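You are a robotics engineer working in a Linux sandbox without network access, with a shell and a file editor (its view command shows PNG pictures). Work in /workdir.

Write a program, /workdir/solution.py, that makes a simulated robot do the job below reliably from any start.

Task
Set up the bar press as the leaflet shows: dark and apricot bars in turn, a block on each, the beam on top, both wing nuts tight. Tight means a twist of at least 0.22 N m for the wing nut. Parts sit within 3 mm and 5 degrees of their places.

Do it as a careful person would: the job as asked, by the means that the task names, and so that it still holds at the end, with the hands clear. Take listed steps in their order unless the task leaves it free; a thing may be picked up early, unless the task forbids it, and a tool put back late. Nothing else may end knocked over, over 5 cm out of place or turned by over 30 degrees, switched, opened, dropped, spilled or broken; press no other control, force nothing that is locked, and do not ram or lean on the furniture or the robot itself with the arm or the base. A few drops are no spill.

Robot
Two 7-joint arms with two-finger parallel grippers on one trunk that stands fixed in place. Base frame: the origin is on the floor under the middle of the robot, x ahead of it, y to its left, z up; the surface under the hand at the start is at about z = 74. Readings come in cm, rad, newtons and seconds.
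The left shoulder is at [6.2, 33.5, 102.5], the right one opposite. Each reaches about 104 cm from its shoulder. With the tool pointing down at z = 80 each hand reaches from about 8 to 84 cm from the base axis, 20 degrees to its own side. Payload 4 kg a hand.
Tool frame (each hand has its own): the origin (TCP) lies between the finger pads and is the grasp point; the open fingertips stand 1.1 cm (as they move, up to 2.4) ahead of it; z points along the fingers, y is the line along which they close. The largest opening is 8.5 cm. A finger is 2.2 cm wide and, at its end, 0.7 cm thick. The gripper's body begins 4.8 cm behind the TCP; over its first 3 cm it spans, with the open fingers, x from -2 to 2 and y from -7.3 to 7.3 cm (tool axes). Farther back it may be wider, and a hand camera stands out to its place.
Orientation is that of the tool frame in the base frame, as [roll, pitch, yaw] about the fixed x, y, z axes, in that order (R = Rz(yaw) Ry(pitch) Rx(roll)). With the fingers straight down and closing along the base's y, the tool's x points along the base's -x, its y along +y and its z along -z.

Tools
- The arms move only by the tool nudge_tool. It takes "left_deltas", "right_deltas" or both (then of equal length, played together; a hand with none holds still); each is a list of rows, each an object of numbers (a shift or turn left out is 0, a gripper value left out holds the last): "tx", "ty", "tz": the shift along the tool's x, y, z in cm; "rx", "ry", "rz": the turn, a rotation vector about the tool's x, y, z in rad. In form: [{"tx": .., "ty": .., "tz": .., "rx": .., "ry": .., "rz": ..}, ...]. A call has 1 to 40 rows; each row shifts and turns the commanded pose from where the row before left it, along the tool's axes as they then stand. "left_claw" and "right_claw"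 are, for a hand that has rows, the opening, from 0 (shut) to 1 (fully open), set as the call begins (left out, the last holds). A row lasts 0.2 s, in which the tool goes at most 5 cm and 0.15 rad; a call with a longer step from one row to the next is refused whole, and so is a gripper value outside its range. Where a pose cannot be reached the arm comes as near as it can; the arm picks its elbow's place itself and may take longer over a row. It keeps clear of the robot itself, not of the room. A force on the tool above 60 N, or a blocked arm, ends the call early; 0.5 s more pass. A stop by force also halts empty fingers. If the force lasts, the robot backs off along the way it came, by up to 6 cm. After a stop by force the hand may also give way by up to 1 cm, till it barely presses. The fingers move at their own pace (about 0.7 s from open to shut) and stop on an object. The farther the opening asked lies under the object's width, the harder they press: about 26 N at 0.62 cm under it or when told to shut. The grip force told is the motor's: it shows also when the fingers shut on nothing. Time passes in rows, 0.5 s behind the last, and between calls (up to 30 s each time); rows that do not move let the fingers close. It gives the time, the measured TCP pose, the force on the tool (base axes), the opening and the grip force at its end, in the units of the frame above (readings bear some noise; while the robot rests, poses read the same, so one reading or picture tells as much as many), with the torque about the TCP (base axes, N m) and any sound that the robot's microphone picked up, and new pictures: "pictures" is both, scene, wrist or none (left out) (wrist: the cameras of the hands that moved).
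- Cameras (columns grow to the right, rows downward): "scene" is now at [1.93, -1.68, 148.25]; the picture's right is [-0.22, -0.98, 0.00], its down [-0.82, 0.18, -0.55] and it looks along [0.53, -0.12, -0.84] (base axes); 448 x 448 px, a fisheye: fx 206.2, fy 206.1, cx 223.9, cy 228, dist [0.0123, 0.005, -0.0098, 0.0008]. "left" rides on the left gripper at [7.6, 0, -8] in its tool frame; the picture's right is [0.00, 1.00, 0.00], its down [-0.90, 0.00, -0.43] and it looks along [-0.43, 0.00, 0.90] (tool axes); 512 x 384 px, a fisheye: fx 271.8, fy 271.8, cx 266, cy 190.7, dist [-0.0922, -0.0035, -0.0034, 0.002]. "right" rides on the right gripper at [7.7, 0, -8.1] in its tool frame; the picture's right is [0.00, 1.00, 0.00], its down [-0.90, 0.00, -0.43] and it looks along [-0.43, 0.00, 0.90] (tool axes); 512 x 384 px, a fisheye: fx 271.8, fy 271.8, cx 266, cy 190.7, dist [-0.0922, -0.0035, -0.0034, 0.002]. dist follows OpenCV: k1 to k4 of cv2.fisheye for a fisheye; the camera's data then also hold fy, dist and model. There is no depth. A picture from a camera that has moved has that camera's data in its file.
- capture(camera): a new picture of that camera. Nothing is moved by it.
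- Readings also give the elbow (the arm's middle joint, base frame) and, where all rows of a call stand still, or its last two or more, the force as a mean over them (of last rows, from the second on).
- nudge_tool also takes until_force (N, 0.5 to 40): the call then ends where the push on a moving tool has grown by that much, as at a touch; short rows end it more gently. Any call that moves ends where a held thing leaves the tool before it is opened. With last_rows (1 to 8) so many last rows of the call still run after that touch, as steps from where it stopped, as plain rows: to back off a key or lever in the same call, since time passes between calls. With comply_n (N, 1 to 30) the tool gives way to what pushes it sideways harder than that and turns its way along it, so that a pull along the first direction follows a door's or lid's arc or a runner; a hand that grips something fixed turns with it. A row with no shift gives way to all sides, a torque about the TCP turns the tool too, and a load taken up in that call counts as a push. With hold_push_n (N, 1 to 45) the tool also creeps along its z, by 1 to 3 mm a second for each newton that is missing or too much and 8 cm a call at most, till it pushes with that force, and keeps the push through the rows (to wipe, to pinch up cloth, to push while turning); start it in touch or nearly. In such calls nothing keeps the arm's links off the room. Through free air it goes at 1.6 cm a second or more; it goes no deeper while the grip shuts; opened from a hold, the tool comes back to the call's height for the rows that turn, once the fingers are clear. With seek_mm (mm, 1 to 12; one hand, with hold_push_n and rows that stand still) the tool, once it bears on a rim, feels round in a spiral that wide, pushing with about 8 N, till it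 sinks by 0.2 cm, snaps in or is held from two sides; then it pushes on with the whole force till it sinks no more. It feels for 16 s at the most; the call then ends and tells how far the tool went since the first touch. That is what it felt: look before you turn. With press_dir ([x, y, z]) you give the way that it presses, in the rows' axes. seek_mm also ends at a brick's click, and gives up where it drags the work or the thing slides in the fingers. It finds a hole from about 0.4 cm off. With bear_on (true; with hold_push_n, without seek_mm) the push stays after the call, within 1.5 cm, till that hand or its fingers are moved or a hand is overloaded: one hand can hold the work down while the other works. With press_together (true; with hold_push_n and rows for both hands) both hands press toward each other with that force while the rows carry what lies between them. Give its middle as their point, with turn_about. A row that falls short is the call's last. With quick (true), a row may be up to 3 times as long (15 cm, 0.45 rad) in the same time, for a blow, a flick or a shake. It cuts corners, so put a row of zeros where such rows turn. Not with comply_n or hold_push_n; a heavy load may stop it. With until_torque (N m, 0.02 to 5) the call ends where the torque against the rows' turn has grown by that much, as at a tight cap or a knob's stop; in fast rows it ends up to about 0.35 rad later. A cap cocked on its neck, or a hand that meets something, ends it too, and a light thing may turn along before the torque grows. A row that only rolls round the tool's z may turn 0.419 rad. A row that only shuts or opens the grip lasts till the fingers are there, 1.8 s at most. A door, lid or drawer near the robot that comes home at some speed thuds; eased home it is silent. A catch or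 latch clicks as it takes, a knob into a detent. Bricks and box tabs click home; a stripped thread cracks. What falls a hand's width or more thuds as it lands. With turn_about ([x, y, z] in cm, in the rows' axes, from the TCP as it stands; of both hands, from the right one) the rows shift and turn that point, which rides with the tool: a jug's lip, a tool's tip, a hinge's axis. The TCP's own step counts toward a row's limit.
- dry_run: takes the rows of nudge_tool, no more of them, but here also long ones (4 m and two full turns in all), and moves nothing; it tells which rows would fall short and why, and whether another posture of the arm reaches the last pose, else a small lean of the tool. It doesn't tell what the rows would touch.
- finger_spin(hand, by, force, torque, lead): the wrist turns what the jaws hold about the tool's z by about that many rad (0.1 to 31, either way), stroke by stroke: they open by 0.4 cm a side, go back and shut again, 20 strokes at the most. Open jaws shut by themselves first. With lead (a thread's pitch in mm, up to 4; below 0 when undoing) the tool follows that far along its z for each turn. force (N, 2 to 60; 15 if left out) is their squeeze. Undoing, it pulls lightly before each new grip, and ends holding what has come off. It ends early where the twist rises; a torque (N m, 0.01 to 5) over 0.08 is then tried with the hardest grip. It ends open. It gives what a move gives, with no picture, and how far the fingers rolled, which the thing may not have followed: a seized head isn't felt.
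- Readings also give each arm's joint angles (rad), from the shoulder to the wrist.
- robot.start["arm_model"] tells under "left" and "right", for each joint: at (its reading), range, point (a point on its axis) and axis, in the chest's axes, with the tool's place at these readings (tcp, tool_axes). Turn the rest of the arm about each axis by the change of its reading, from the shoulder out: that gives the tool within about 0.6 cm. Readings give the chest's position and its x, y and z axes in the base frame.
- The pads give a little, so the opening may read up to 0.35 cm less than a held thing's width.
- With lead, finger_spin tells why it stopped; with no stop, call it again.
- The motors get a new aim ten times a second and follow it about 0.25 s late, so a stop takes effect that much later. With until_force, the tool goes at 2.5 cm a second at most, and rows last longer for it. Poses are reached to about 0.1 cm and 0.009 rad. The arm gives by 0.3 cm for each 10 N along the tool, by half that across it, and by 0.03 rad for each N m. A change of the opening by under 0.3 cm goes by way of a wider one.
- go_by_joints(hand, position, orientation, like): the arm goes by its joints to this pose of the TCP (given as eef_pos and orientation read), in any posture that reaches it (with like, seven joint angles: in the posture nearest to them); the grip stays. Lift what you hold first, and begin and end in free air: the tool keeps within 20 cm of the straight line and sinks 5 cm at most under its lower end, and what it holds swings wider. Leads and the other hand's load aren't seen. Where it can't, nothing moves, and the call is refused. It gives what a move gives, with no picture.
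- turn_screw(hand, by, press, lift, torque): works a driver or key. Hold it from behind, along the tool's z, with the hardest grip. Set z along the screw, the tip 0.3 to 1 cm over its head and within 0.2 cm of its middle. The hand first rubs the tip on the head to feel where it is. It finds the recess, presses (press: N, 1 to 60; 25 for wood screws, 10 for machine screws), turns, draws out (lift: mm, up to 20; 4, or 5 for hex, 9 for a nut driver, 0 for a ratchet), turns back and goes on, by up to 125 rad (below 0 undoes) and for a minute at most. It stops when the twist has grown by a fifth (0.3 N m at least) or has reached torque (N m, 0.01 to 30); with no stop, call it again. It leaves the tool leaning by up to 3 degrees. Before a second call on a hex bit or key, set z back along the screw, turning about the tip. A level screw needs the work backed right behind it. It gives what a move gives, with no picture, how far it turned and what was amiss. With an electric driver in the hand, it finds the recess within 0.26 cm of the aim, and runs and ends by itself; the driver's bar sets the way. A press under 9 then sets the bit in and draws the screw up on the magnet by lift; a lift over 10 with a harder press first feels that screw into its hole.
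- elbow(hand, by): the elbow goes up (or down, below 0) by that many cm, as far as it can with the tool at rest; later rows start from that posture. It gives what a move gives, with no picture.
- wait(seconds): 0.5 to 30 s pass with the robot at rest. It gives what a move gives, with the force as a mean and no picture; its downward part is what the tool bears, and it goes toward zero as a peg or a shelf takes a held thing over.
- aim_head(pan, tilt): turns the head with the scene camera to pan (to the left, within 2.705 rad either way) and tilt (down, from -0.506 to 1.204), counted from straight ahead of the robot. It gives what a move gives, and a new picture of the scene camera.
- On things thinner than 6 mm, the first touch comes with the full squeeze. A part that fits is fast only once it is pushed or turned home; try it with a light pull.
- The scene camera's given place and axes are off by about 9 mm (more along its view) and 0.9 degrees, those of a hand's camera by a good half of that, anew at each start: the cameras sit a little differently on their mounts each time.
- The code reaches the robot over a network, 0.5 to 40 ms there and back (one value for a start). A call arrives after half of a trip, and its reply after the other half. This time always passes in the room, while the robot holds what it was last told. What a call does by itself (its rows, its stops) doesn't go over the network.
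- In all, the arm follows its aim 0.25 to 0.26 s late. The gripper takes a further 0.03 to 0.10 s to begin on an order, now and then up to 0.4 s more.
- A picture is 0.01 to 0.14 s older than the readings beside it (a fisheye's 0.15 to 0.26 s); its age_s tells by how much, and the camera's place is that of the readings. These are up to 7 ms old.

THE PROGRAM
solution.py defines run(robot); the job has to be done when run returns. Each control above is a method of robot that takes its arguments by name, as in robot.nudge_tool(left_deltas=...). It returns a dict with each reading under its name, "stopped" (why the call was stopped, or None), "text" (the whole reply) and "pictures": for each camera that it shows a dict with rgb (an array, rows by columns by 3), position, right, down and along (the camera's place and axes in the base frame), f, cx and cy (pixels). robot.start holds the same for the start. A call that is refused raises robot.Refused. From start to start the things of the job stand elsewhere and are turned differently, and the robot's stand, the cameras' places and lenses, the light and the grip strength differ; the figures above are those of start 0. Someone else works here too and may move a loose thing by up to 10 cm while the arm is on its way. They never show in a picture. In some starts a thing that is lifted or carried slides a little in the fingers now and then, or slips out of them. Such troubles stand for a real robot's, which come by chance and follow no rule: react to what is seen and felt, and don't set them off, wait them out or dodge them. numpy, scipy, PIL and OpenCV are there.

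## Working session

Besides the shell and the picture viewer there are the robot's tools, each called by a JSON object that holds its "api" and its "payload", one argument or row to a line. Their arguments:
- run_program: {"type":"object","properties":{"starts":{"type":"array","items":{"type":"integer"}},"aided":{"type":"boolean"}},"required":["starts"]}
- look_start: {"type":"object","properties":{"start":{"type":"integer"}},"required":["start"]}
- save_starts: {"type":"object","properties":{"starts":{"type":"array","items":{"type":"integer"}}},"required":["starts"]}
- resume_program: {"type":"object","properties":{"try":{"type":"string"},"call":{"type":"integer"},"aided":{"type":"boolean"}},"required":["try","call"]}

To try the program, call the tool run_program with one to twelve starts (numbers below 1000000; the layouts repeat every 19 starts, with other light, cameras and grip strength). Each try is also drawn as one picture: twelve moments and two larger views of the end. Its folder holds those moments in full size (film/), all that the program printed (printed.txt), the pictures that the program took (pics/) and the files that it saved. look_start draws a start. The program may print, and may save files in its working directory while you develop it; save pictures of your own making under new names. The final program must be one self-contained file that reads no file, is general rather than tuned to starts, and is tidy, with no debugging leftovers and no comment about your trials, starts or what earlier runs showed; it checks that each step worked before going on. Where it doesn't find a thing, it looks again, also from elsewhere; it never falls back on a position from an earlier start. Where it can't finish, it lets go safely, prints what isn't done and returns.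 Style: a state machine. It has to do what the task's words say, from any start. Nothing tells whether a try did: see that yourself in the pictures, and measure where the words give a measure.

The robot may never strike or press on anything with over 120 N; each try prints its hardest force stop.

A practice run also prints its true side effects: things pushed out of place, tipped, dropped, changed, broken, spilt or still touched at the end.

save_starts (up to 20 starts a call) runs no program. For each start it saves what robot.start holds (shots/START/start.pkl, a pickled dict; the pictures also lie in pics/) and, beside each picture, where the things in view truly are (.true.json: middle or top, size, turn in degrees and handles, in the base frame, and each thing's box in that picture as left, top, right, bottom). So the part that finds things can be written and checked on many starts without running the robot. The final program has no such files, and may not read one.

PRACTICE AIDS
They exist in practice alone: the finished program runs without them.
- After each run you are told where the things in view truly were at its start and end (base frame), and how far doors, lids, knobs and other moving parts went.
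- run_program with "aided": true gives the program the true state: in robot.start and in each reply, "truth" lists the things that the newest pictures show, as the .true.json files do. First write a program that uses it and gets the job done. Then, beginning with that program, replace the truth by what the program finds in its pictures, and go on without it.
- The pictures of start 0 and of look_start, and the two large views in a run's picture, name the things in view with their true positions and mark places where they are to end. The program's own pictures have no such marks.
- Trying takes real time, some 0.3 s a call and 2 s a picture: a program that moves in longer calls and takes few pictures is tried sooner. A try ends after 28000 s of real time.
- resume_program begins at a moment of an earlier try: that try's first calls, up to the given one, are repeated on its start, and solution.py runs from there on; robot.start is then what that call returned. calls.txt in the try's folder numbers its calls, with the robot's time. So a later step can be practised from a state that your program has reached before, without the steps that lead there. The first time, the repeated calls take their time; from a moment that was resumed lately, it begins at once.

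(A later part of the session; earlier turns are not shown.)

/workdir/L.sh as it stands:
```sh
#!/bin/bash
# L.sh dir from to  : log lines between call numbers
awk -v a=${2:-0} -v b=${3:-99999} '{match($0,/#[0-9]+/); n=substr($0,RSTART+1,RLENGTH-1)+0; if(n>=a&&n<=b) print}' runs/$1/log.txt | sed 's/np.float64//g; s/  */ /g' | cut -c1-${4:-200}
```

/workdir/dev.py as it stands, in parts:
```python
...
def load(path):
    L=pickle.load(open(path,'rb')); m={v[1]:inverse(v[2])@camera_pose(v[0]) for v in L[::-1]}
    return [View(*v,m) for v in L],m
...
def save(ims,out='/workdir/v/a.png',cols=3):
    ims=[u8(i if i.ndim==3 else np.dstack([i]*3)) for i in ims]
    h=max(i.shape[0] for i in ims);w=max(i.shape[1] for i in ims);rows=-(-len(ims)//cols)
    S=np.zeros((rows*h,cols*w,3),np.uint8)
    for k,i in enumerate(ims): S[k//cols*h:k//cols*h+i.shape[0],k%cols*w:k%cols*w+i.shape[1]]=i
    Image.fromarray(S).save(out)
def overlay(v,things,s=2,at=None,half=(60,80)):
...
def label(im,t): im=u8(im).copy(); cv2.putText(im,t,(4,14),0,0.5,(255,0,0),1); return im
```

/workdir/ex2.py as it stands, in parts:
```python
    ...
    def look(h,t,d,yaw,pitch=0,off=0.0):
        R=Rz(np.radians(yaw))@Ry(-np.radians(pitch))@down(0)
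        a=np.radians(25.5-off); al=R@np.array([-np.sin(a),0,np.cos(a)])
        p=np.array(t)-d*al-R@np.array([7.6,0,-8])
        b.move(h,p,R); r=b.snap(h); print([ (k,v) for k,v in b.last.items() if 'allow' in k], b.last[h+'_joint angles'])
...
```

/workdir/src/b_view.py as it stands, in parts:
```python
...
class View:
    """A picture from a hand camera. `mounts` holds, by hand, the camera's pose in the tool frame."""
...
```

{"api": "run_program", "payload": {
  "starts": [58,59,60,62,63,65,66,67],
  "aided": true
}}

```text
start 58: the program ran to its end; ended at 598 s after 339 calls; force stops 0; side effects: none; picture: runs/040_start58/film.png
truly, at the start (base frame, cm): press base middle [68.2, -7.4, 80.7], turned 114.0 degrees; side wall middle [67.5, 17.0, 78.1], turned -90.0 degrees; side wall middle [72.3, 17.0, 78.1], turned -90.0 degrees; cross plate middle [47.1, 14.5, 77.6], turned -90.0 degrees; cross plate middle [50.5, 14.5, 77.6], turned -90.0 degrees; cross plate middle [53.9, 14.5, 77.6], turned -90.0 degrees; cross plate middle [57.3, 14.5, 77.6], turned -90.0 degrees; cross plate middle [60.7, 14.5, 77.6], turned -90.0 degrees; dark bar middle [42.4, -29.4, 76.4], turned -167.0 degrees; press block middle [43.1, -2.6, 77.2], turned 26.0 degrees; apricot bar middle [79.3, -42.8, 75.0], turned 16.0 degrees; press block middle [46.2, -47.2, 77.2], turned -174.0 degrees; dark bar middle [54.1, -25.3, 76.4], turned 78.0 degrees; press block middle [60.5, -53.5, 75.8], turned 72.0 degrees; apricot bar middle [68.2, -32.4, 76.8], turned 58.0 degrees; press block middle [41.0, -41.8, 77.2], turned 173.0 degrees
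truly, at the end (base frame, cm): press base middle [68.1, -7.4, 80.7], turned 114.0 degrees; side wall middle [64.0, -9.2, 79.0], turned 114.0 degrees; side wall middle [72.3, -5.5, 79.0], turned -66.0 degrees; cross plate middle [69.7, -10.6, 79.6], turned 24.0 degrees; cross plate middle [66.7, -4.1, 79.6], turned -156.0 degrees; cross plate middle [68.2, -7.4, 79.6], turned 24.0 degrees; cross plate middle [65.2, -0.8, 79.6], turned -156.0 degrees; cross plate middle [71.1, -13.9, 79.6], turned -156.0 degrees; dark bar middle [42.4, -29.4, 76.4], turned -167.0 degrees; press block middle [43.1, -2.6, 77.2], turned 26.0 degrees; apricot bar middle [79.3, -42.8, 75.0], turned 16.0 degrees; press block middle [46.2, -47.2, 77.2], turned -174.0 degrees; dark bar middle [54.1, -25.3, 76.4], turned 78.0 degrees; press block middle [60.5, -53.5, 75.8], turned 72.0 degrees; apricot bar middle [68.2, -32.4, 76.8], turned 58.0 degrees; press block middle [41.0, -41.8, 77.2], turned 173.0 degrees
Setback in align: the plate has slipped out of the fingers.
Setback in align: the plate has slipped out of the fingers.
The press is set up and both wing nuts are tight.

start 59: the program ran to its end; ended at 616 s after 345 calls; force stops 0; side effects: none; picture: runs/040_start59/film.png
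truly, at the start (base frame, cm): press base middle [56.8, 11.0, 80.7], turned -90.0 degrees; side wall middle [61.4, 36.0, 78.1], turned -90.0 degrees; side wall middle [66.2, 36.0, 78.1], turned -90.0 degrees; cross plate middle [41.0, 33.5, 77.6], turned -90.0 degrees; cross plate middle [44.4, 33.5, 77.6], turned -90.0 degrees; cross plate middle [47.8, 33.5, 77.6], turned -90.0 degrees; cross plate middle [51.2, 33.5, 77.6], turned -90.0 degrees; cross plate middle [54.6, 33.5, 77.6], turned -90.0 degrees; dark bar middle [75.1, -16.5, 75.0], turned -82.0 degrees; press block middle [50.8, -7.5, 77.2], turned -90.0 degrees; apricot bar middle [63.3, -19.3, 76.8], turned -90.0 degrees; press block middle [40.7, -4.3, 77.2], turned 70.0 degrees; dark bar middle [73.0, 8.2, 75.0], turned 10.0 degrees; press block middle [35.4, -16.5, 77.2], turned 171.0 degrees; apricot bar middle [51.5, -33.2, 75.9], turned -161.0 degrees; press block middle [40.3, -27.4, 77.2], turned -54.0 degrees
truly, at the end (base frame, cm): press base middle [56.8, 11.0, 80.7], turned -90.0 degrees; side wall middle [61.3, 11.1, 79.0], turned -90.0 degrees; side wall middle [52.3, 11.1, 79.0], turned 90.0 degrees; cross plate middle [56.9, 3.9, 79.6], turned 0.0 degrees; cross plate middle [56.8, 18.3, 79.6], turned 0.0 degrees; cross plate middle [56.9, 7.5, 79.6], turned 0.0 degrees; cross plate middle [56.8, 14.6, 79.6], turned 0.0 degrees; cross plate middle [56.7, 11.0, 79.6], turned 0.0 degrees; dark bar middle [75.1, -16.5, 75.0], turned -82.0 degrees; press block middle [50.8, -7.5, 77.2], turned -90.0 degrees; apricot bar middle [63.3, -19.3, 76.8], turned -90.0 degrees; press block middle [40.7, -4.3, 77.2], turned 70.0 degrees; dark bar middle [73.0, 8.2, 75.0], turned 10.0 degrees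; press block middle [35.4, -16.5, 77.2], turned 171.0 degrees; apricot bar middle [51.5, -33.2, 75.9], turned -161.0 degrees; press block middle [40.3, -27.4, 77.2], turned -54.0 degrees
Setback in align: the plate has slipped out of the fingers.
Setback in align: the plate has slipped out of the fingers.
The press is set up and both wing nuts are tight.

start 60: the program ran to its end; ended at 2212 s after 917 calls; force stops 0; side effects: none; picture: runs/040_start60/film.png
truly, at the start (base frame, cm): press base middle [51.8, 6.0, 80.7], turned -90.0 degrees; side wall middle [56.4, 31.0, 78.1], turned -90.0 degrees; side wall middle [61.2, 31.0, 78.1], turned -90.0 degrees; cross plate middle [36.0, 28.5, 77.6], turned -90.0 degrees; cross plate middle [39.4, 28.5, 77.6], turned -90.0 degrees; cross plate middle [42.8, 28.5, 77.6], turned -90.0 degrees; cross plate middle [46.2, 28.5, 77.6], turned -90.0 degrees; cross plate middle [49.6, 28.5, 77.6], turned -90.0 degrees; dark bar middle [57.1, -22.5, 76.8], turned 145.0 degrees; press block middle [37.5, -13.0, 77.2], turned 155.0 degrees; apricot bar middle [69.1, -28.2, 75.5], turned 36.0 degrees; press block middle [30.5, -24.0, 77.2], turned -165.0 degrees; dark bar middle [41.3, -39.1, 75.7], turned -131.0 degrees; press block middle [45.9, -13.7, 77.2], turned 15.0 degrees; apricot bar middle [50.7, -39.5, 75.0], turned -56.0 degrees; press block middle [39.5, -30.4, 77.2], turned 116.0 degrees
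truly, at the end (base frame, cm): press base middle [51.8, 6.0, 80.7], turned -90.0 degrees; side wall middle [56.4, 6.1, 79.0], turned -90.0 degrees; side wall middle [47.2, 6.1, 79.0], turned 90.0 degrees; cross plate middle [36.0, 28.5, 77.6], turned -90.0 degrees; cross plate middle [39.4, 28.5, 77.6], turned -90.0 degrees; cross plate middle [42.8, 28.5, 77.6], turned -90.0 degrees; cross plate middle [51.7, 8.1, 79.4], turned 0.0 degrees; cross plate middle [51.8, 6.1, 79.6], turned 0.0 degrees; dark bar middle [57.1, -22.5, 76.8], turned 145.0 degrees; press block middle [37.5, -13.0, 77.2], turned 155.0 degrees; apricot bar middle [69.1, -28.2, 75.5], turned 36.0 degrees; press block middle [30.5, -24.0, 77.2], turned -165.0 degrees; dark bar middle [41.3, -39.1, 75.7], turned -131.0 degrees; press block middle [45.9, -13.7, 77.2], turned 15.0 degrees; apricot bar middle [50.7, -39.5, 75.0], turned -56.0 degrees; press block middle [39.5, -30.4, 77.2], turned 116.0 degrees
Setback in align: the plate has slipped out of the fingers.
Setback in pick: the plate is not between the fingers.
Setback in pick: the plate is not between the fingers.
Setback in inspect: the plate is not where it was.
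Not done: 4 x plate not fitted.

start 62: the program ran to its end; ended at 754 s after 393 calls; force stops 0; side effects: none; picture: runs/040_start62/film.png
truly, at the start (base frame, cm): press base middle [39.8, 3.3, 80.7], turned -91.0 degrees; side wall middle [47.8, 26.2, 78.1], turned -92.0 degrees; side wall middle [52.6, 26.1, 78.1], turned -92.0 degrees; cross plate middle [27.3, 24.3, 77.6], turned -92.0 degrees; cross plate middle [30.7, 24.2, 77.6], turned -92.0 degrees; cross plate middle [34.1, 24.1, 77.6], turned -92.0 degrees; cross plate middle [37.5, 24.0, 77.6], turned -92.0 degrees; cross plate middle [40.9, 23.9, 77.6], turned -92.0 degrees; dark bar middle [58.6, -11.7, 75.0], turned -5.0 degrees; press block middle [36.0, -17.0, 77.2], turned -92.0 degrees; apricot bar middle [48.4, -25.5, 76.8], turned 38.0 degrees; press block middle [35.5, -22.0, 77.2], turned 81.0 degrees; dark bar middle [45.8, -42.2, 75.6], turned -92.0 degrees; press block middle [31.5, -43.1, 76.6], turned -141.0 degrees; apricot bar middle [49.2, -17.6, 76.8], turned -95.0 degrees; press block middle [29.7, -32.3, 77.2], turned 85.0 degrees
truly, at the end (base frame, cm): press base middle [39.9, 3.3, 80.7], turned -91.0 degrees; side wall middle [35.3, 3.4, 79.0], turned 89.0 degrees; side wall middle [44.4, 3.3, 79.0], turned -91.0 degrees; cross plate middle [27.3, 24.3, 77.6], turned -92.0 degrees; cross plate middle [40.0, 10.5, 79.6], turned -1.0 degrees; cross plate middle [39.7, -0.2, 79.6], turned 179.0 degrees; cross plate middle [39.9, 7.0, 79.6], turned -1.0 degrees; cross plate middle [39.9, 3.4, 79.6], turned -1.0 degrees; dark bar middle [58.6, -11.7, 75.0], turned -5.0 degrees; press block middle [36.0, -17.0, 77.2], turned -92.0 degrees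; apricot bar middle [48.4, -25.5, 76.8], turned 38.0 degrees; press block middle [35.5, -22.0, 77.2], turned 81.0 degrees; dark bar middle [45.8, -42.2, 75.6], turned -92.0 degrees; press block middle [31.5, -43.1, 76.6], turned -141.0 degrees; apricot bar middle [49.2, -17.6, 76.8], turned -95.0 degrees; press block middle [29.7, -32.3, 77.2], turned 85.0 degrees
Setback in align: the wall has slipped out of the fingers.
Setback in align: the plate has slipped out of the fingers.
The press is set up and both wing nuts are tight.

start 63: the program ran to its end; ended at 1090 s after 601 calls; force stops 0; side effects: none; picture: runs/040_start63/film.png
truly, at the start (base frame, cm): press base middle [46.1, 2.6, 80.7], turned -91.0 degrees; side wall middle [51.1, 27.5, 78.1], turned -91.0 degrees; side wall middle [55.9, 27.5, 78.1], turned -91.0 degrees; cross plate middle [30.6, 25.3, 77.6], turned -91.0 degrees; cross plate middle [34.0, 25.3, 77.6], turned -91.0 degrees; cross plate middle [37.4, 25.2, 77.6], turned -91.0 degrees; cross plate middle [40.8, 25.2, 77.6], turned -91.0 degrees; cross plate middle [44.2, 25.1, 77.6], turned -91.0 degrees; dark bar middle [30.3, -31.3, 76.4], turned 105.0 degrees; press block middle [49.0, -45.0, 75.8], turned 54.0 degrees; apricot bar middle [58.2, -6.0, 76.4], turned 79.0 degrees; press block middle [31.5, -42.6, 75.8], turned -89.0 degrees; dark bar middle [54.2, -26.0, 76.8], turned 143.0 degrees; press block middle [41.2, -25.7, 77.2], turned 43.0 degrees; apricot bar middle [64.1, -31.9, 75.0], turned 64.0 degrees; press block middle [38.1, -16.4, 77.2], turned 127.0 degrees
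truly, at the end (base frame, cm): press base middle [46.1, 2.6, 80.7], turned -91.0 degrees; side wall middle [41.6, 2.6, 79.0], turned 89.0 degrees; side wall middle [50.6, 2.6, 79.0], turned -91.0 degrees; cross plate middle [46.0, -4.6, 79.6], turned 180.0 degrees; cross plate middle [46.3, 9.8, 79.6], turned 0.0 degrees; cross plate middle [46.1, -1.0, 79.6], turned -1.0 degrees; cross plate middle [46.2, 6.2, 79.6], turned 0.0 degrees; cross plate middle [46.2, 2.6, 79.6], turned 0.0 degrees; dark bar middle [46.0, 0.7, 78.8], turned -91.0 degrees; press block middle [49.0, -45.0, 75.8], turned 54.0 degrees; apricot bar middle [46.1, 4.4, 78.8], turned 89.0 degrees; press block middle [31.5, -42.6, 75.8], turned -89.0 degrees; dark bar middle [46.3, 8.0, 78.8], turned 89.0 degrees; press block middle [41.2, -25.7, 77.2], turned 43.0 degrees; apricot bar middle [64.1, -31.9, 75.0], turned 64.0 degrees; press block middle [38.1, -16.4, 77.2], turned 127.0 degrees
Setback in insert: the wall seems to have shifted in the fingers.
Setback in examine: the left arm was stopped in row 16 (left hand): the held thing left the tool; the commanded pose is now the measured one.
Setback in insert: the wall met the press too early.
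Setback in align: the dark bar has slipped out of the fingers.
Setback in align: the apricot bar has slipped out of the fingers.
Setback in align: the dark bar has slipped out of the fingers.
The press is set up and both wing nuts are tight.

start 65: the program ran to its end; ended at 740 s after 424 calls; force stops 0; side effects: none; picture: runs/040_start65/film.png
truly, at the start (base frame, cm): press base middle [41.8, 6.0, 80.7], turned -90.0 degrees; side wall middle [46.4, 31.0, 78.1], turned -90.0 degrees; side wall middle [51.2, 31.0, 78.1], turned -90.0 degrees; cross plate middle [26.0, 28.5, 77.6], turned -90.0 degrees; cross plate middle [29.4, 28.5, 77.6], turned -90.0 degrees; cross plate middle [32.8, 28.5, 77.6], turned -90.0 degrees; cross plate middle [36.2, 28.5, 77.6], turned -90.0 degrees; cross plate middle [39.6, 28.5, 77.6], turned -90.0 degrees; dark bar middle [58.5, -21.4, 75.0], turned -160.0 degrees; press block middle [35.2, -10.1, 77.2], turned -85.0 degrees; apricot bar middle [54.4, 4.6, 76.4], turned 48.0 degrees; press block middle [37.7, -29.9, 77.2], turned 147.0 degrees; dark bar middle [48.3, -18.7, 76.8], turned -90.0 degrees; press block middle [26.8, -28.7, 77.2], turned -46.0 degrees; apricot bar middle [52.5, -39.6, 75.5], turned 93.0 degrees; press block middle [23.6, -12.5, 77.2], turned -5.0 degrees
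truly, at the end (base frame, cm): press base middle [41.8, 6.0, 80.7], turned -90.0 degrees; side wall middle [46.3, 6.0, 79.0], turned -90.0 degrees; side wall middle [37.3, 6.0, 79.0], turned 90.0 degrees; cross plate middle [25.8, 28.6, 77.6], turned -90.0 degrees; cross plate middle [41.9, 13.2, 79.6], turned 0.0 degrees; cross plate middle [41.8, 2.4, 79.6], turned 0.0 degrees; cross plate middle [41.8, 9.6, 79.6], turned 0.0 degrees; cross plate middle [41.8, 6.0, 79.6], turned 0.0 degrees; dark bar middle [58.5, -21.4, 75.0], turned -160.0 degrees; press block middle [41.8, 11.3, 81.6], turned -90.0 degrees; apricot bar middle [41.9, 7.8, 78.8], turned 90.0 degrees; press block middle [37.7, -29.9, 77.2], turned 147.0 degrees; dark bar middle [41.7, 11.3, 78.8], turned -90.0 degrees; press block middle [26.8, -28.7, 77.2], turned -46.0 degrees; apricot bar middle [52.5, -39.6, 75.5], turned 93.0 degrees; press block middle [23.6, -12.5, 77.2], turned -5.0 degrees
Setback in align: the dark bar has slipped out of the fingers.
Setback in align: the apricot bar has slipped out of the fingers.
Setback in align: the block has slipped out of the fingers.
The press is set up and both wing nuts are tight.

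start 66: the program ran to its end; ended at 869 s after 405 calls; force stops 0; side effects: none; picture: runs/040_start66/film.png
truly, at the start (base frame, cm): press base middle [56.8, 1.0, 80.7], turned -90.0 degrees; side wall middle [61.4, 26.0, 78.1], turned -90.0 degrees; side wall middle [66.2, 26.0, 78.1], turned -90.0 degrees; cross plate middle [41.0, 23.5, 77.6], turned -90.0 degrees; cross plate middle [44.4, 23.5, 77.6], turned -90.0 degrees; cross plate middle [47.8, 23.5, 77.6], turned -90.0 degrees; cross plate middle [51.2, 23.5, 77.6], turned -90.0 degrees; cross plate middle [54.6, 23.5, 77.6], turned -90.0 degrees; dark bar middle [64.3, -27.5, 76.8], turned -17.0 degrees; press block middle [76.3, -8.2, 75.4], turned 179.0 degrees; apricot bar middle [73.7, -41.1, 75.0], turned -56.0 degrees; press block middle [72.8, -25.8, 75.8], turned -3.0 degrees; dark bar middle [56.9, -43.8, 75.7], turned -51.0 degrees; press block middle [48.3, -44.6, 76.5], turned 170.0 degrees; apricot bar middle [63.3, -34.9, 76.8], turned -90.0 degrees; press block middle [47.9, -27.1, 77.2], turned 52.0 degrees
truly, at the end (base frame, cm): press base middle [56.7, 1.0, 80.7], turned -91.0 degrees; side wall middle [61.4, 26.0, 78.1], turned -90.0 degrees; side wall middle [66.2, 26.0, 78.1], turned -90.0 degrees; cross plate middle [41.0, 23.5, 77.6], turned -90.0 degrees; cross plate middle [44.4, 23.5, 77.6], turned -90.0 degrees; cross plate middle [47.8, 23.5, 77.6], turned -90.0 degrees; cross plate middle [51.2, 23.5, 77.6], turned -90.0 degrees; cross plate middle [54.6, 23.5, 77.6], turned -90.0 degrees; dark bar middle [64.3, -27.5, 76.8], turned -17.0 degrees; press block middle [76.3, -8.2, 75.4], turned 179.0 degrees; apricot bar middle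 [73.7, -41.1, 75.0], turned -56.0 degrees; press block middle [72.8, -25.8, 75.8], turned -3.0 degrees; dark bar middle [56.9, -43.8, 75.7], turned -51.0 degrees; press block middle [48.3, -44.6, 76.5], turned 170.0 degrees; apricot bar middle [63.3, -34.9, 76.8], turned -90.0 degrees; press block middle [47.9, -27.1, 77.2], turned 52.0 degrees
Setback in align: the beam has slipped out of the fingers.
Setback in align: the nut has slipped out of the fingers.
A wing nut is tight at 0.37 N m.
Setback in align: the nut has slipped out of the fingers.
A wing nut is tight at 0.35 N m.
The press is set up and both wing nuts are tight.

start 67: the program ran to its end; ended at 904 s after 423 calls; force stops 0; side effects: none; picture: runs/040_start67/film.png
truly, at the start (base frame, cm): press base middle [46.8, 5.5, 80.7], turned -89.0 degrees; side wall middle [50.9, 30.6, 78.1], turned -89.0 degrees; side wall middle [55.7, 30.7, 78.1], turned -89.0 degrees; cross plate middle [30.5, 27.7, 77.6], turned -89.0 degrees; cross plate middle [33.9, 27.8, 77.6], turned -89.0 degrees; cross plate middle [37.3, 27.8, 77.6], turned -89.0 degrees; cross plate middle [40.7, 27.9, 77.6], turned -89.0 degrees; cross plate middle [44.1, 28.0, 77.6], turned -89.0 degrees; dark bar middle [64.1, -16.0, 75.5], turned -151.0 degrees; press block middle [37.7, -12.6, 77.2], turned 93.0 degrees; apricot bar middle [54.0, -24.6, 76.8], turned -89.0 degrees; press block middle [42.7, -21.8, 77.2], turned -125.0 degrees; dark bar middle [61.3, 10.9, 76.1], turned -83.0 degrees; press block middle [29.6, -26.9, 77.2], turned 84.0 degrees; apricot bar middle [51.8, -39.0, 75.8], turned 33.0 degrees; press block middle [41.7, -31.1, 77.2], turned -89.0 degrees
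truly, at the end (base frame, cm): press base middle [46.8, 5.5, 80.7], turned -90.0 degrees; side wall middle [50.9, 30.6, 78.1], turned -89.0 degrees; side wall middle [55.7, 30.7, 78.1], turned -89.0 degrees; cross plate middle [30.5, 27.7, 77.6], turned -89.0 degrees; cross plate middle [33.9, 27.8, 77.6], turned -89.0 degrees; cross plate middle [37.3, 27.8, 77.6], turned -89.0 degrees; cross plate middle [40.7, 27.9, 77.6], turned -89.0 degrees; cross plate middle [44.1, 28.0, 77.6], turned -89.0 degrees; dark bar middle [64.1, -16.0, 75.5], turned -151.0 degrees; press block middle [37.7, -12.6, 77.2], turned 93.0 degrees; apricot bar middle [54.0, -24.6, 76.8], turned -89.0 degrees; press block middle [42.7, -21.8, 77.2], turned -125.0 degrees; dark bar middle [61.3, 10.9, 76.1], turned -83.0 degrees; press block middle [29.6, -26.9, 77.2], turned 84.0 degrees; apricot bar middle [51.8, -39.0, 75.8], turned 33.0 degrees; press block middle [41.7, -31.1, 77.2], turned -89.0 degrees
Setback in align: the beam has slipped out of the fingers.
Setback in align: the nut has slipped out of the fingers.
A wing nut is tight at 0.37 N m.
Setback in align: the nut has slipped out of the fingers.
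Setback in pick: the nut is not where it was.
A wing nut is tight at 0.38 N m.
The press is set up and both wing nuts are tight.
```

```bash
cd /workdir; ./L.sh 040_start60 150 560 230 | grep -v "parked\|elbow"
```

```text
[263s #153] hover 0.671 [-0.06 0.01 0. ] False
[267s #155] at grip [-0.08 -0.04 -0.05] [-0.3 -0.4 0.3] 
[268s #156] closed [-0.09 -0.02 -0.03] [ 0.3 -0.6 0. ] 0.3 24.2
[270s #157] INJECT h
[280s #163] SETBACK align the plate has slipped out of the fingers
[280s #163] > recover
[281s #164] lost at [51.43 9.63 87.89]
[283s #165] > search
[306s #183] locate plate 3 [(4, 1.53, 0.82, 2.38, 0.0, [51.5, 8.2, 79.7]), (7, 1.52, 0.81, 2.37, 0.0, [51.5, 8.2, 79.7]), (11, 1.47, 0.77, 2.32, 0.0, [51.4, 8.1, 79.8])]
[306s #183] plan hand over left 3.6 5.109 at [51.54 8.16 79.72] tilt 89.734 grip [5.28 2.14 1.8 ] [-0.34 -0.94 0. ]
[343s #187] hover 0.844 [0.11 0. 0. ] False
[354s #193] at grip [-0.07 0.01 0.14] [-0.5 0.5 1.9] stopped in row 23 (left hand): the force on the tool changed by as much as was asked; the commanded pose now lies on the row's line, as far along as the tool got
[356s #194] closed [-0.07 0.01 0.14] [ 0.1 -0.9 0.2] 0.0 21.3
[356s #194] SETBACK pick the plate is not between the fingers
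[356s #194] > recover
[358s #196] > search
[380s #214] locate plate 4 [(6, 1.27, 0.81, 2.5, 0.0, [51.6, 8.2, 79.6]), (4, 1.26, 0.81, 2.51, 0.0, [51.6, 8.2, 79.6]), (7, 1.26, 0.81, 2.5, 0.0, [51.6, 8.2, 79.6])]
[380s #214] plan drag left 0.0 0.0 at [51.61 8.19 79.57] tilt 89.876 grip [-0.95 -2.47 1.81] [ 0.36 0.93 -0. ]
[380s #214] > drag
[416s #218] dragged [-0.19 0. 0. ] [5.3 0.9 4.5] 
[418s #219] > search
[440s #237] locate plate 4 [(5, 1.29, 0.85, 2.48, 0.0, [51.5, 8.2, 79.5]), (7, 1.29, 0.84, 2.51, 0.0, [51.5, 8.2, 79.5]), (11, 1.28, 0.86, 2.4, 0.0, [51.7, 8.2, 79.5])]
[440s #237] plan drag left 0.0 0.0 at [51.52 8.2 79.51] tilt 89.602 grip [-0.97 -2.47 1.82] [ 0.37 0.93 -0.01]
[440s #237] > drag
[478s #241] dragged [0.19 0. 0. ] [-0.1 -0.2 0.4] 
[479s #242] > search
[502s #260] locate plate 4 [(6, 1.4, 0.98, 2.38, 0.0, [51.7, 8.2, 79.4]), (4, 1.4, 0.98, 2.38, 0.0, [51.7, 8.2, 79.4]), (7, 1.4, 0.98, 2.38, 0.0, [51.7, 8.2, 79.4])]
[502s #260] plan drag left 0.0 0.0 at [51.7 8.21 79.41] tilt 89.887 grip [-0.92 2.47 1.81] [ 0.35 -0.94 -0. ]
[502s #260] > drag
[531s #264] dragged [-0.14 0.35 0. ] [ 0.1 0.1 -0.8] 
[533s #265] > search
[555s #283] locate plate 3 [(6, 1.37, 0.84, 2.77, 0.0, [51.6, 8.1, 79.5]), (4, 1.37, 0.84, 2.76, 0.0, [51.6, 8.1, 79.5]), (5, 1.36, 0.84, 2.75, 0.0, [51.6, 8.1, 79.5])]
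[555s #283] plan drag left 0.0 0.0 at [51.58 8.14 79.52] tilt 88.852 grip [ 0.93 -2.48 1.85] [-0.35 0.94 -0.02]
[555s #283] > drag
[585s #287] dragged [-0.17 -0.07 0. ] [3.4 1.9 4.4] 
[587s #288] > search
[609s #306] locate plate 4 [(4, 1.37, 0.87, 2.66, 0.0, [51.6, 8.1, 79.5]), (5, 1.37, 0.87, 2.66, 0.0, [51.6, 8.1, 79.5]), (8, 1.36, 0.86, 2.66, 0.0, [51.6, 8.1, 79.5])]
[609s #306] plan drag left 0.0 0.0 at [51.61 8.1 79.53] tilt 89.868 grip [-0.93 -2.48 1.81] [ 0.35 0.94 -0. ]
[609s #306] > drag
[640s #310] dragged [-0.14 0.35 0. ] [-0.1 -0.4 0.2] 
[643s #311] > search
[666s #329] locate plate 3 [(4, 1.32, 0.83, 2.61, 0.0, [51.6, 8.1, 79.5]), (5, 1.32, 0.83, 2.61, 0.0, [51.6, 8.1, 79.5]), (3, 1.32, 0.83, 2.61, 0.0, [51.6, 8.1, 79.5])]
[666s #329] plan drag left 0.0 0.0 at [51.62 8.07 79.49] tilt 89.683 grip [0.93 2.49 1.81] [-0.35 -0.94 -0.01]
[666s #329] > drag
[704s #333] dragged [0.17 0.07 0. ] [0.1 0. 0.1] 
[706s #334] > search
[728s #352] locate plate 4 [(4, 1.32, 0.91, 2.37, 0.0, [51.7, 8.1, 79.4]), (7, 1.32, 0.91, 2.36, 0.0, [51.7, 8.1, 79.4]), (6, 1.32, 0.91, 2.36, 0.0, [51.7, 8.1, 79.4])]
[728s #352] plan drag left 0.0 0.0 at [51.68 8.08 79.4 ] tilt 89.642 grip [0.92 2.48 1.82] [-0.35 -0.94 -0.01]
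[728s #352] > drag
[767s #356] dragged [0.19 0. 0. ] [-0.4 -0.1 1.3] 
[769s #357] > search
[791s #375] locate plate 4 [(4, 1.33, 0.96, 2.25, 0.0, [51.7, 8.1, 79.4]), (16, 1.33, 0.96, 2.25, 0.0, [51.7, 8.1, 79.4]), (6, 1.33, 0.96, 2.25, 0.0, [51.7, 8.1, 79.4])]
[791s #375] plan drag left 0.0 0.0 at [51.7 8.08 79.39] tilt 89.885 grip [ 0.91 -2.47 1.81] [-0.35 0.94 -0. ]
[791s #375] > drag
[829s #379] dragged [-0.19 0. 0. ] [4.5 0.4 5.4] 
[831s #380] > search
[853s #398] locate plate 5 [(5, 1.28, 0.82, 2.55, 0.0, [51.6, 8.1, 79.5]), (7, 1.28, 0.82, 2.54, 0.0, [51.6, 8.1, 79.5]), (8, 1.28, 0.81, 2.55, 0.0, [51.6, 8.1, 79.5])]
[853s #398] plan drag left 0.0 0.0 at [51.55 8.07 79.5 ] tilt 89.944 grip [-0.94 -2.47 1.8 ] [ 0.36 0.93 -0. ]
[853s #398] > drag
[890s #402] dragged [0.14 0.35 0. ] [ 0. 0.4 -0.2] 
[892s #403] > search
[914s #421] locate plate 3 [(4, 1.35, 0.91, 2.49, 0.0, [51.7, 8.1, 79.4]), (6, 1.35, 0.9, 2.48, 0.0, [51.7, 8.1, 79.4]), (3, 1.35, 0.9, 2.48, 0.0, [51.7, 8.1, 79.4])]
[914s #421] plan drag left 0.0 0.0 at [51.71 8.11 79.42] tilt 89.885 grip [-0.93 -2.48 1.81] [ 0.35 0.94 -0. ]
[914s #421] > drag
[943s #425] dragged [-0.14 0.35 0. ] [-0.2 -0.3 -0.9] 
[945s #426] > search
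[968s #444] locate plate 3 [(3, 1.35, 0.85, 2.67, 0.0, [51.6, 8.1, 79.5]), (6, 1.34, 0.85, 2.64, 0.0, [51.6, 8.1, 79.5]), (4, 1.34, 0.85, 2.61, 0.0, [51.6, 8.1, 79.5])]
[968s #444] plan drag left 0.0 0.0 at [51.58 8.07 79.5 ] tilt 89.804 grip [-0.93 2.49 1.81] [ 0.35 -0.94 -0. ]
[968s #444] > drag
[1006s #448] dragged [0.19 0. 0. ] [-0.2 0.4 1.2] 
[1008s #449] > search
[1030s #467] locate plate 4 [(29, 1.3, 0.93, 2.24, 0.0, [51.7, 8.1, 79.4]), (6, 1.3, 0.93, 2.23, 0.0, [51.7, 8.1, 79.4]), (31, 1.29, 0.92, 2.23, 0.0, [51.7, 8.1, 79.4])]
[1030s #467] plan drag left 0.0 0.0 at [51.69 8.06 79.37] tilt 89.385 grip [-0.91 -2.48 1.83] [ 0.34 0.94 -0.01]
[1030s #467] > drag
[1069s #471] dragged [-0.19 0. 0. ] [ 5.8 -0.1 5.5] 
[1071s #472] > search
[1094s #490] locate plate 4 [(6, 1.27, 0.92, 2.2, 0.0, [51.7, 8.1, 79.4]), (5, 1.26, 0.81, 2.48, 0.0, [51.5, 8.1, 79.5]), (7, 1.25, 0.8, 2.51, 0.0, [51.5, 8.1, 79.5])]
[1094s #490] plan drag left 0.0 0.0 at [51.71 8.06 79.41] tilt 89.752 grip [-0.93 -2.48 1.81] [ 0.35 0.94 -0. ]
[1094s #490] > drag
[1134s #494] dragged [0.14 0.35 0. ] [-0.5 -0.2 -0.2] 
[1136s #495] > search
[1158s #513] locate plate 3 [(6, 1.34, 0.89, 2.5, 0.0, [51.7, 8.1, 79.4]), (4, 1.34, 0.89, 2.5, 0.0, [51.7, 8.1, 79.4]), (12, 1.34, 0.89, 2.5, 0.0, [51.7, 8.1, 79.4])]
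[1158s #513] plan drag left 0.0 0.0 at [51.69 8.09 79.41] tilt 89.654 grip [-0.93 -2.47 1.82] [ 0.35 0.94 -0.01]
[1158s #513] > drag
[1196s #517] dragged [0.19 0. 0. ] [ 0.5 -0.3 0.3] 
[1198s #518] > search
[1220s #536] locate plate 4 [(4, 1.32, 0.95, 2.22, 0.0, [51.7, 8.1, 79.4]), (6, 1.32, 0.95, 2.22, 0.0, [51.7, 8.1, 79.4]), (5, 1.31, 0.94, 2.22, 0.0, [51.7, 8.1, 79.4])]
[1220s #536] plan drag left 0.0 0.0 at [51.69 8.1 79.4 ] tilt 89.784 grip [-0.92 -2.47 1.81] [ 0.35 0.94 -0. ]
[1220s #536] > drag
[1261s #540] dragged [-0.19 0. 0. ] [ 4.6 -0.5 5.6] 
[1263s #541] > search
[1285s #559] locate plate 4 [(6, 1.29, 0.84, 2.51, 0.0, [51.6, 8.1, 79.5]), (7, 1.28, 0.83, 2.5, 0.0, [51.6, 8.1, 79.5]), (5, 1.28, 0.83, 2.5, 0.0, [51.6, 8.1, 79.5])]
[1285s #559] plan drag left 0.0 0.0 at [51.57 8.1 79.51] tilt 89.374 grip [0.93 2.47 1.83] [-0.35 -0.94 -0.01]
[1285s #559] > drag
```

```bash
cd /workdir; cat > look.py <<'E'
# look.py DIR from to x y z [name] : crops of the views between two calls, with the truth
exec(open('/workdir/dev.py').read())
import sys
d='runs/'+sys.argv[1]; a,b=map(int,sys.argv[2:4]); at=np.array(sys.argv[4:7],float); m=pickle.load(open(f'{d}/mounts.pkl','rb'))
fs=[f for f in sorted(glob.glob(d+'/view*.pkl')) if a<int(f[-8:-4])<=b]; seen={}; ims=[]
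for f in fs:
    D=pickle.load(open(f,'rb')); T=D[4]; T=T if isinstance(T,list) else (T or {}).get('things',[])
    for t in T:
        if np.linalg.norm(t['centre']-at)<6: seen[tuple(t['centre'])]=t
    ims.append(label(overlay(View(*D[:4],m),[],s=3,at=at,half=(66,72)),f[-8:-4]))
for t in seen.values(): print({a:b for a,b in t.items() if a not in('box','size')})
save(ims[:6])
E
python look.py 040_start60 163 185 51.7 8 79.4
```

```text
{'name': 'press base', 'centre': [51.8, 6.0, 80.7], 'yaw': -90.0, 'tilt': 0, 'foot_top_z': [75.4, 85.9]}
{'name': 'side wall', 'centre': [56.3, 6.0, 79.0], 'yaw': -90.0, 'tilt': 0, 'foot_top_z': [76.8, 81.2]}
{'name': 'side wall', 'centre': [47.3, 6.0, 79.0], 'yaw': 90.0, 'tilt': 0, 'foot_top_z': [76.8, 81.2]}
{'name': 'cross plate', 'centre': [51.6, 8.2, 79.7], 'yaw': 2.0, 'tilt': 90, 'foot_top_z': [77.8, 81.6]}
{'name': 'cross plate', 'centre': [51.8, 5.9, 79.6], 'yaw': 0.0, 'tilt': 0, 'foot_top_z': [77.8, 81.4]}
```

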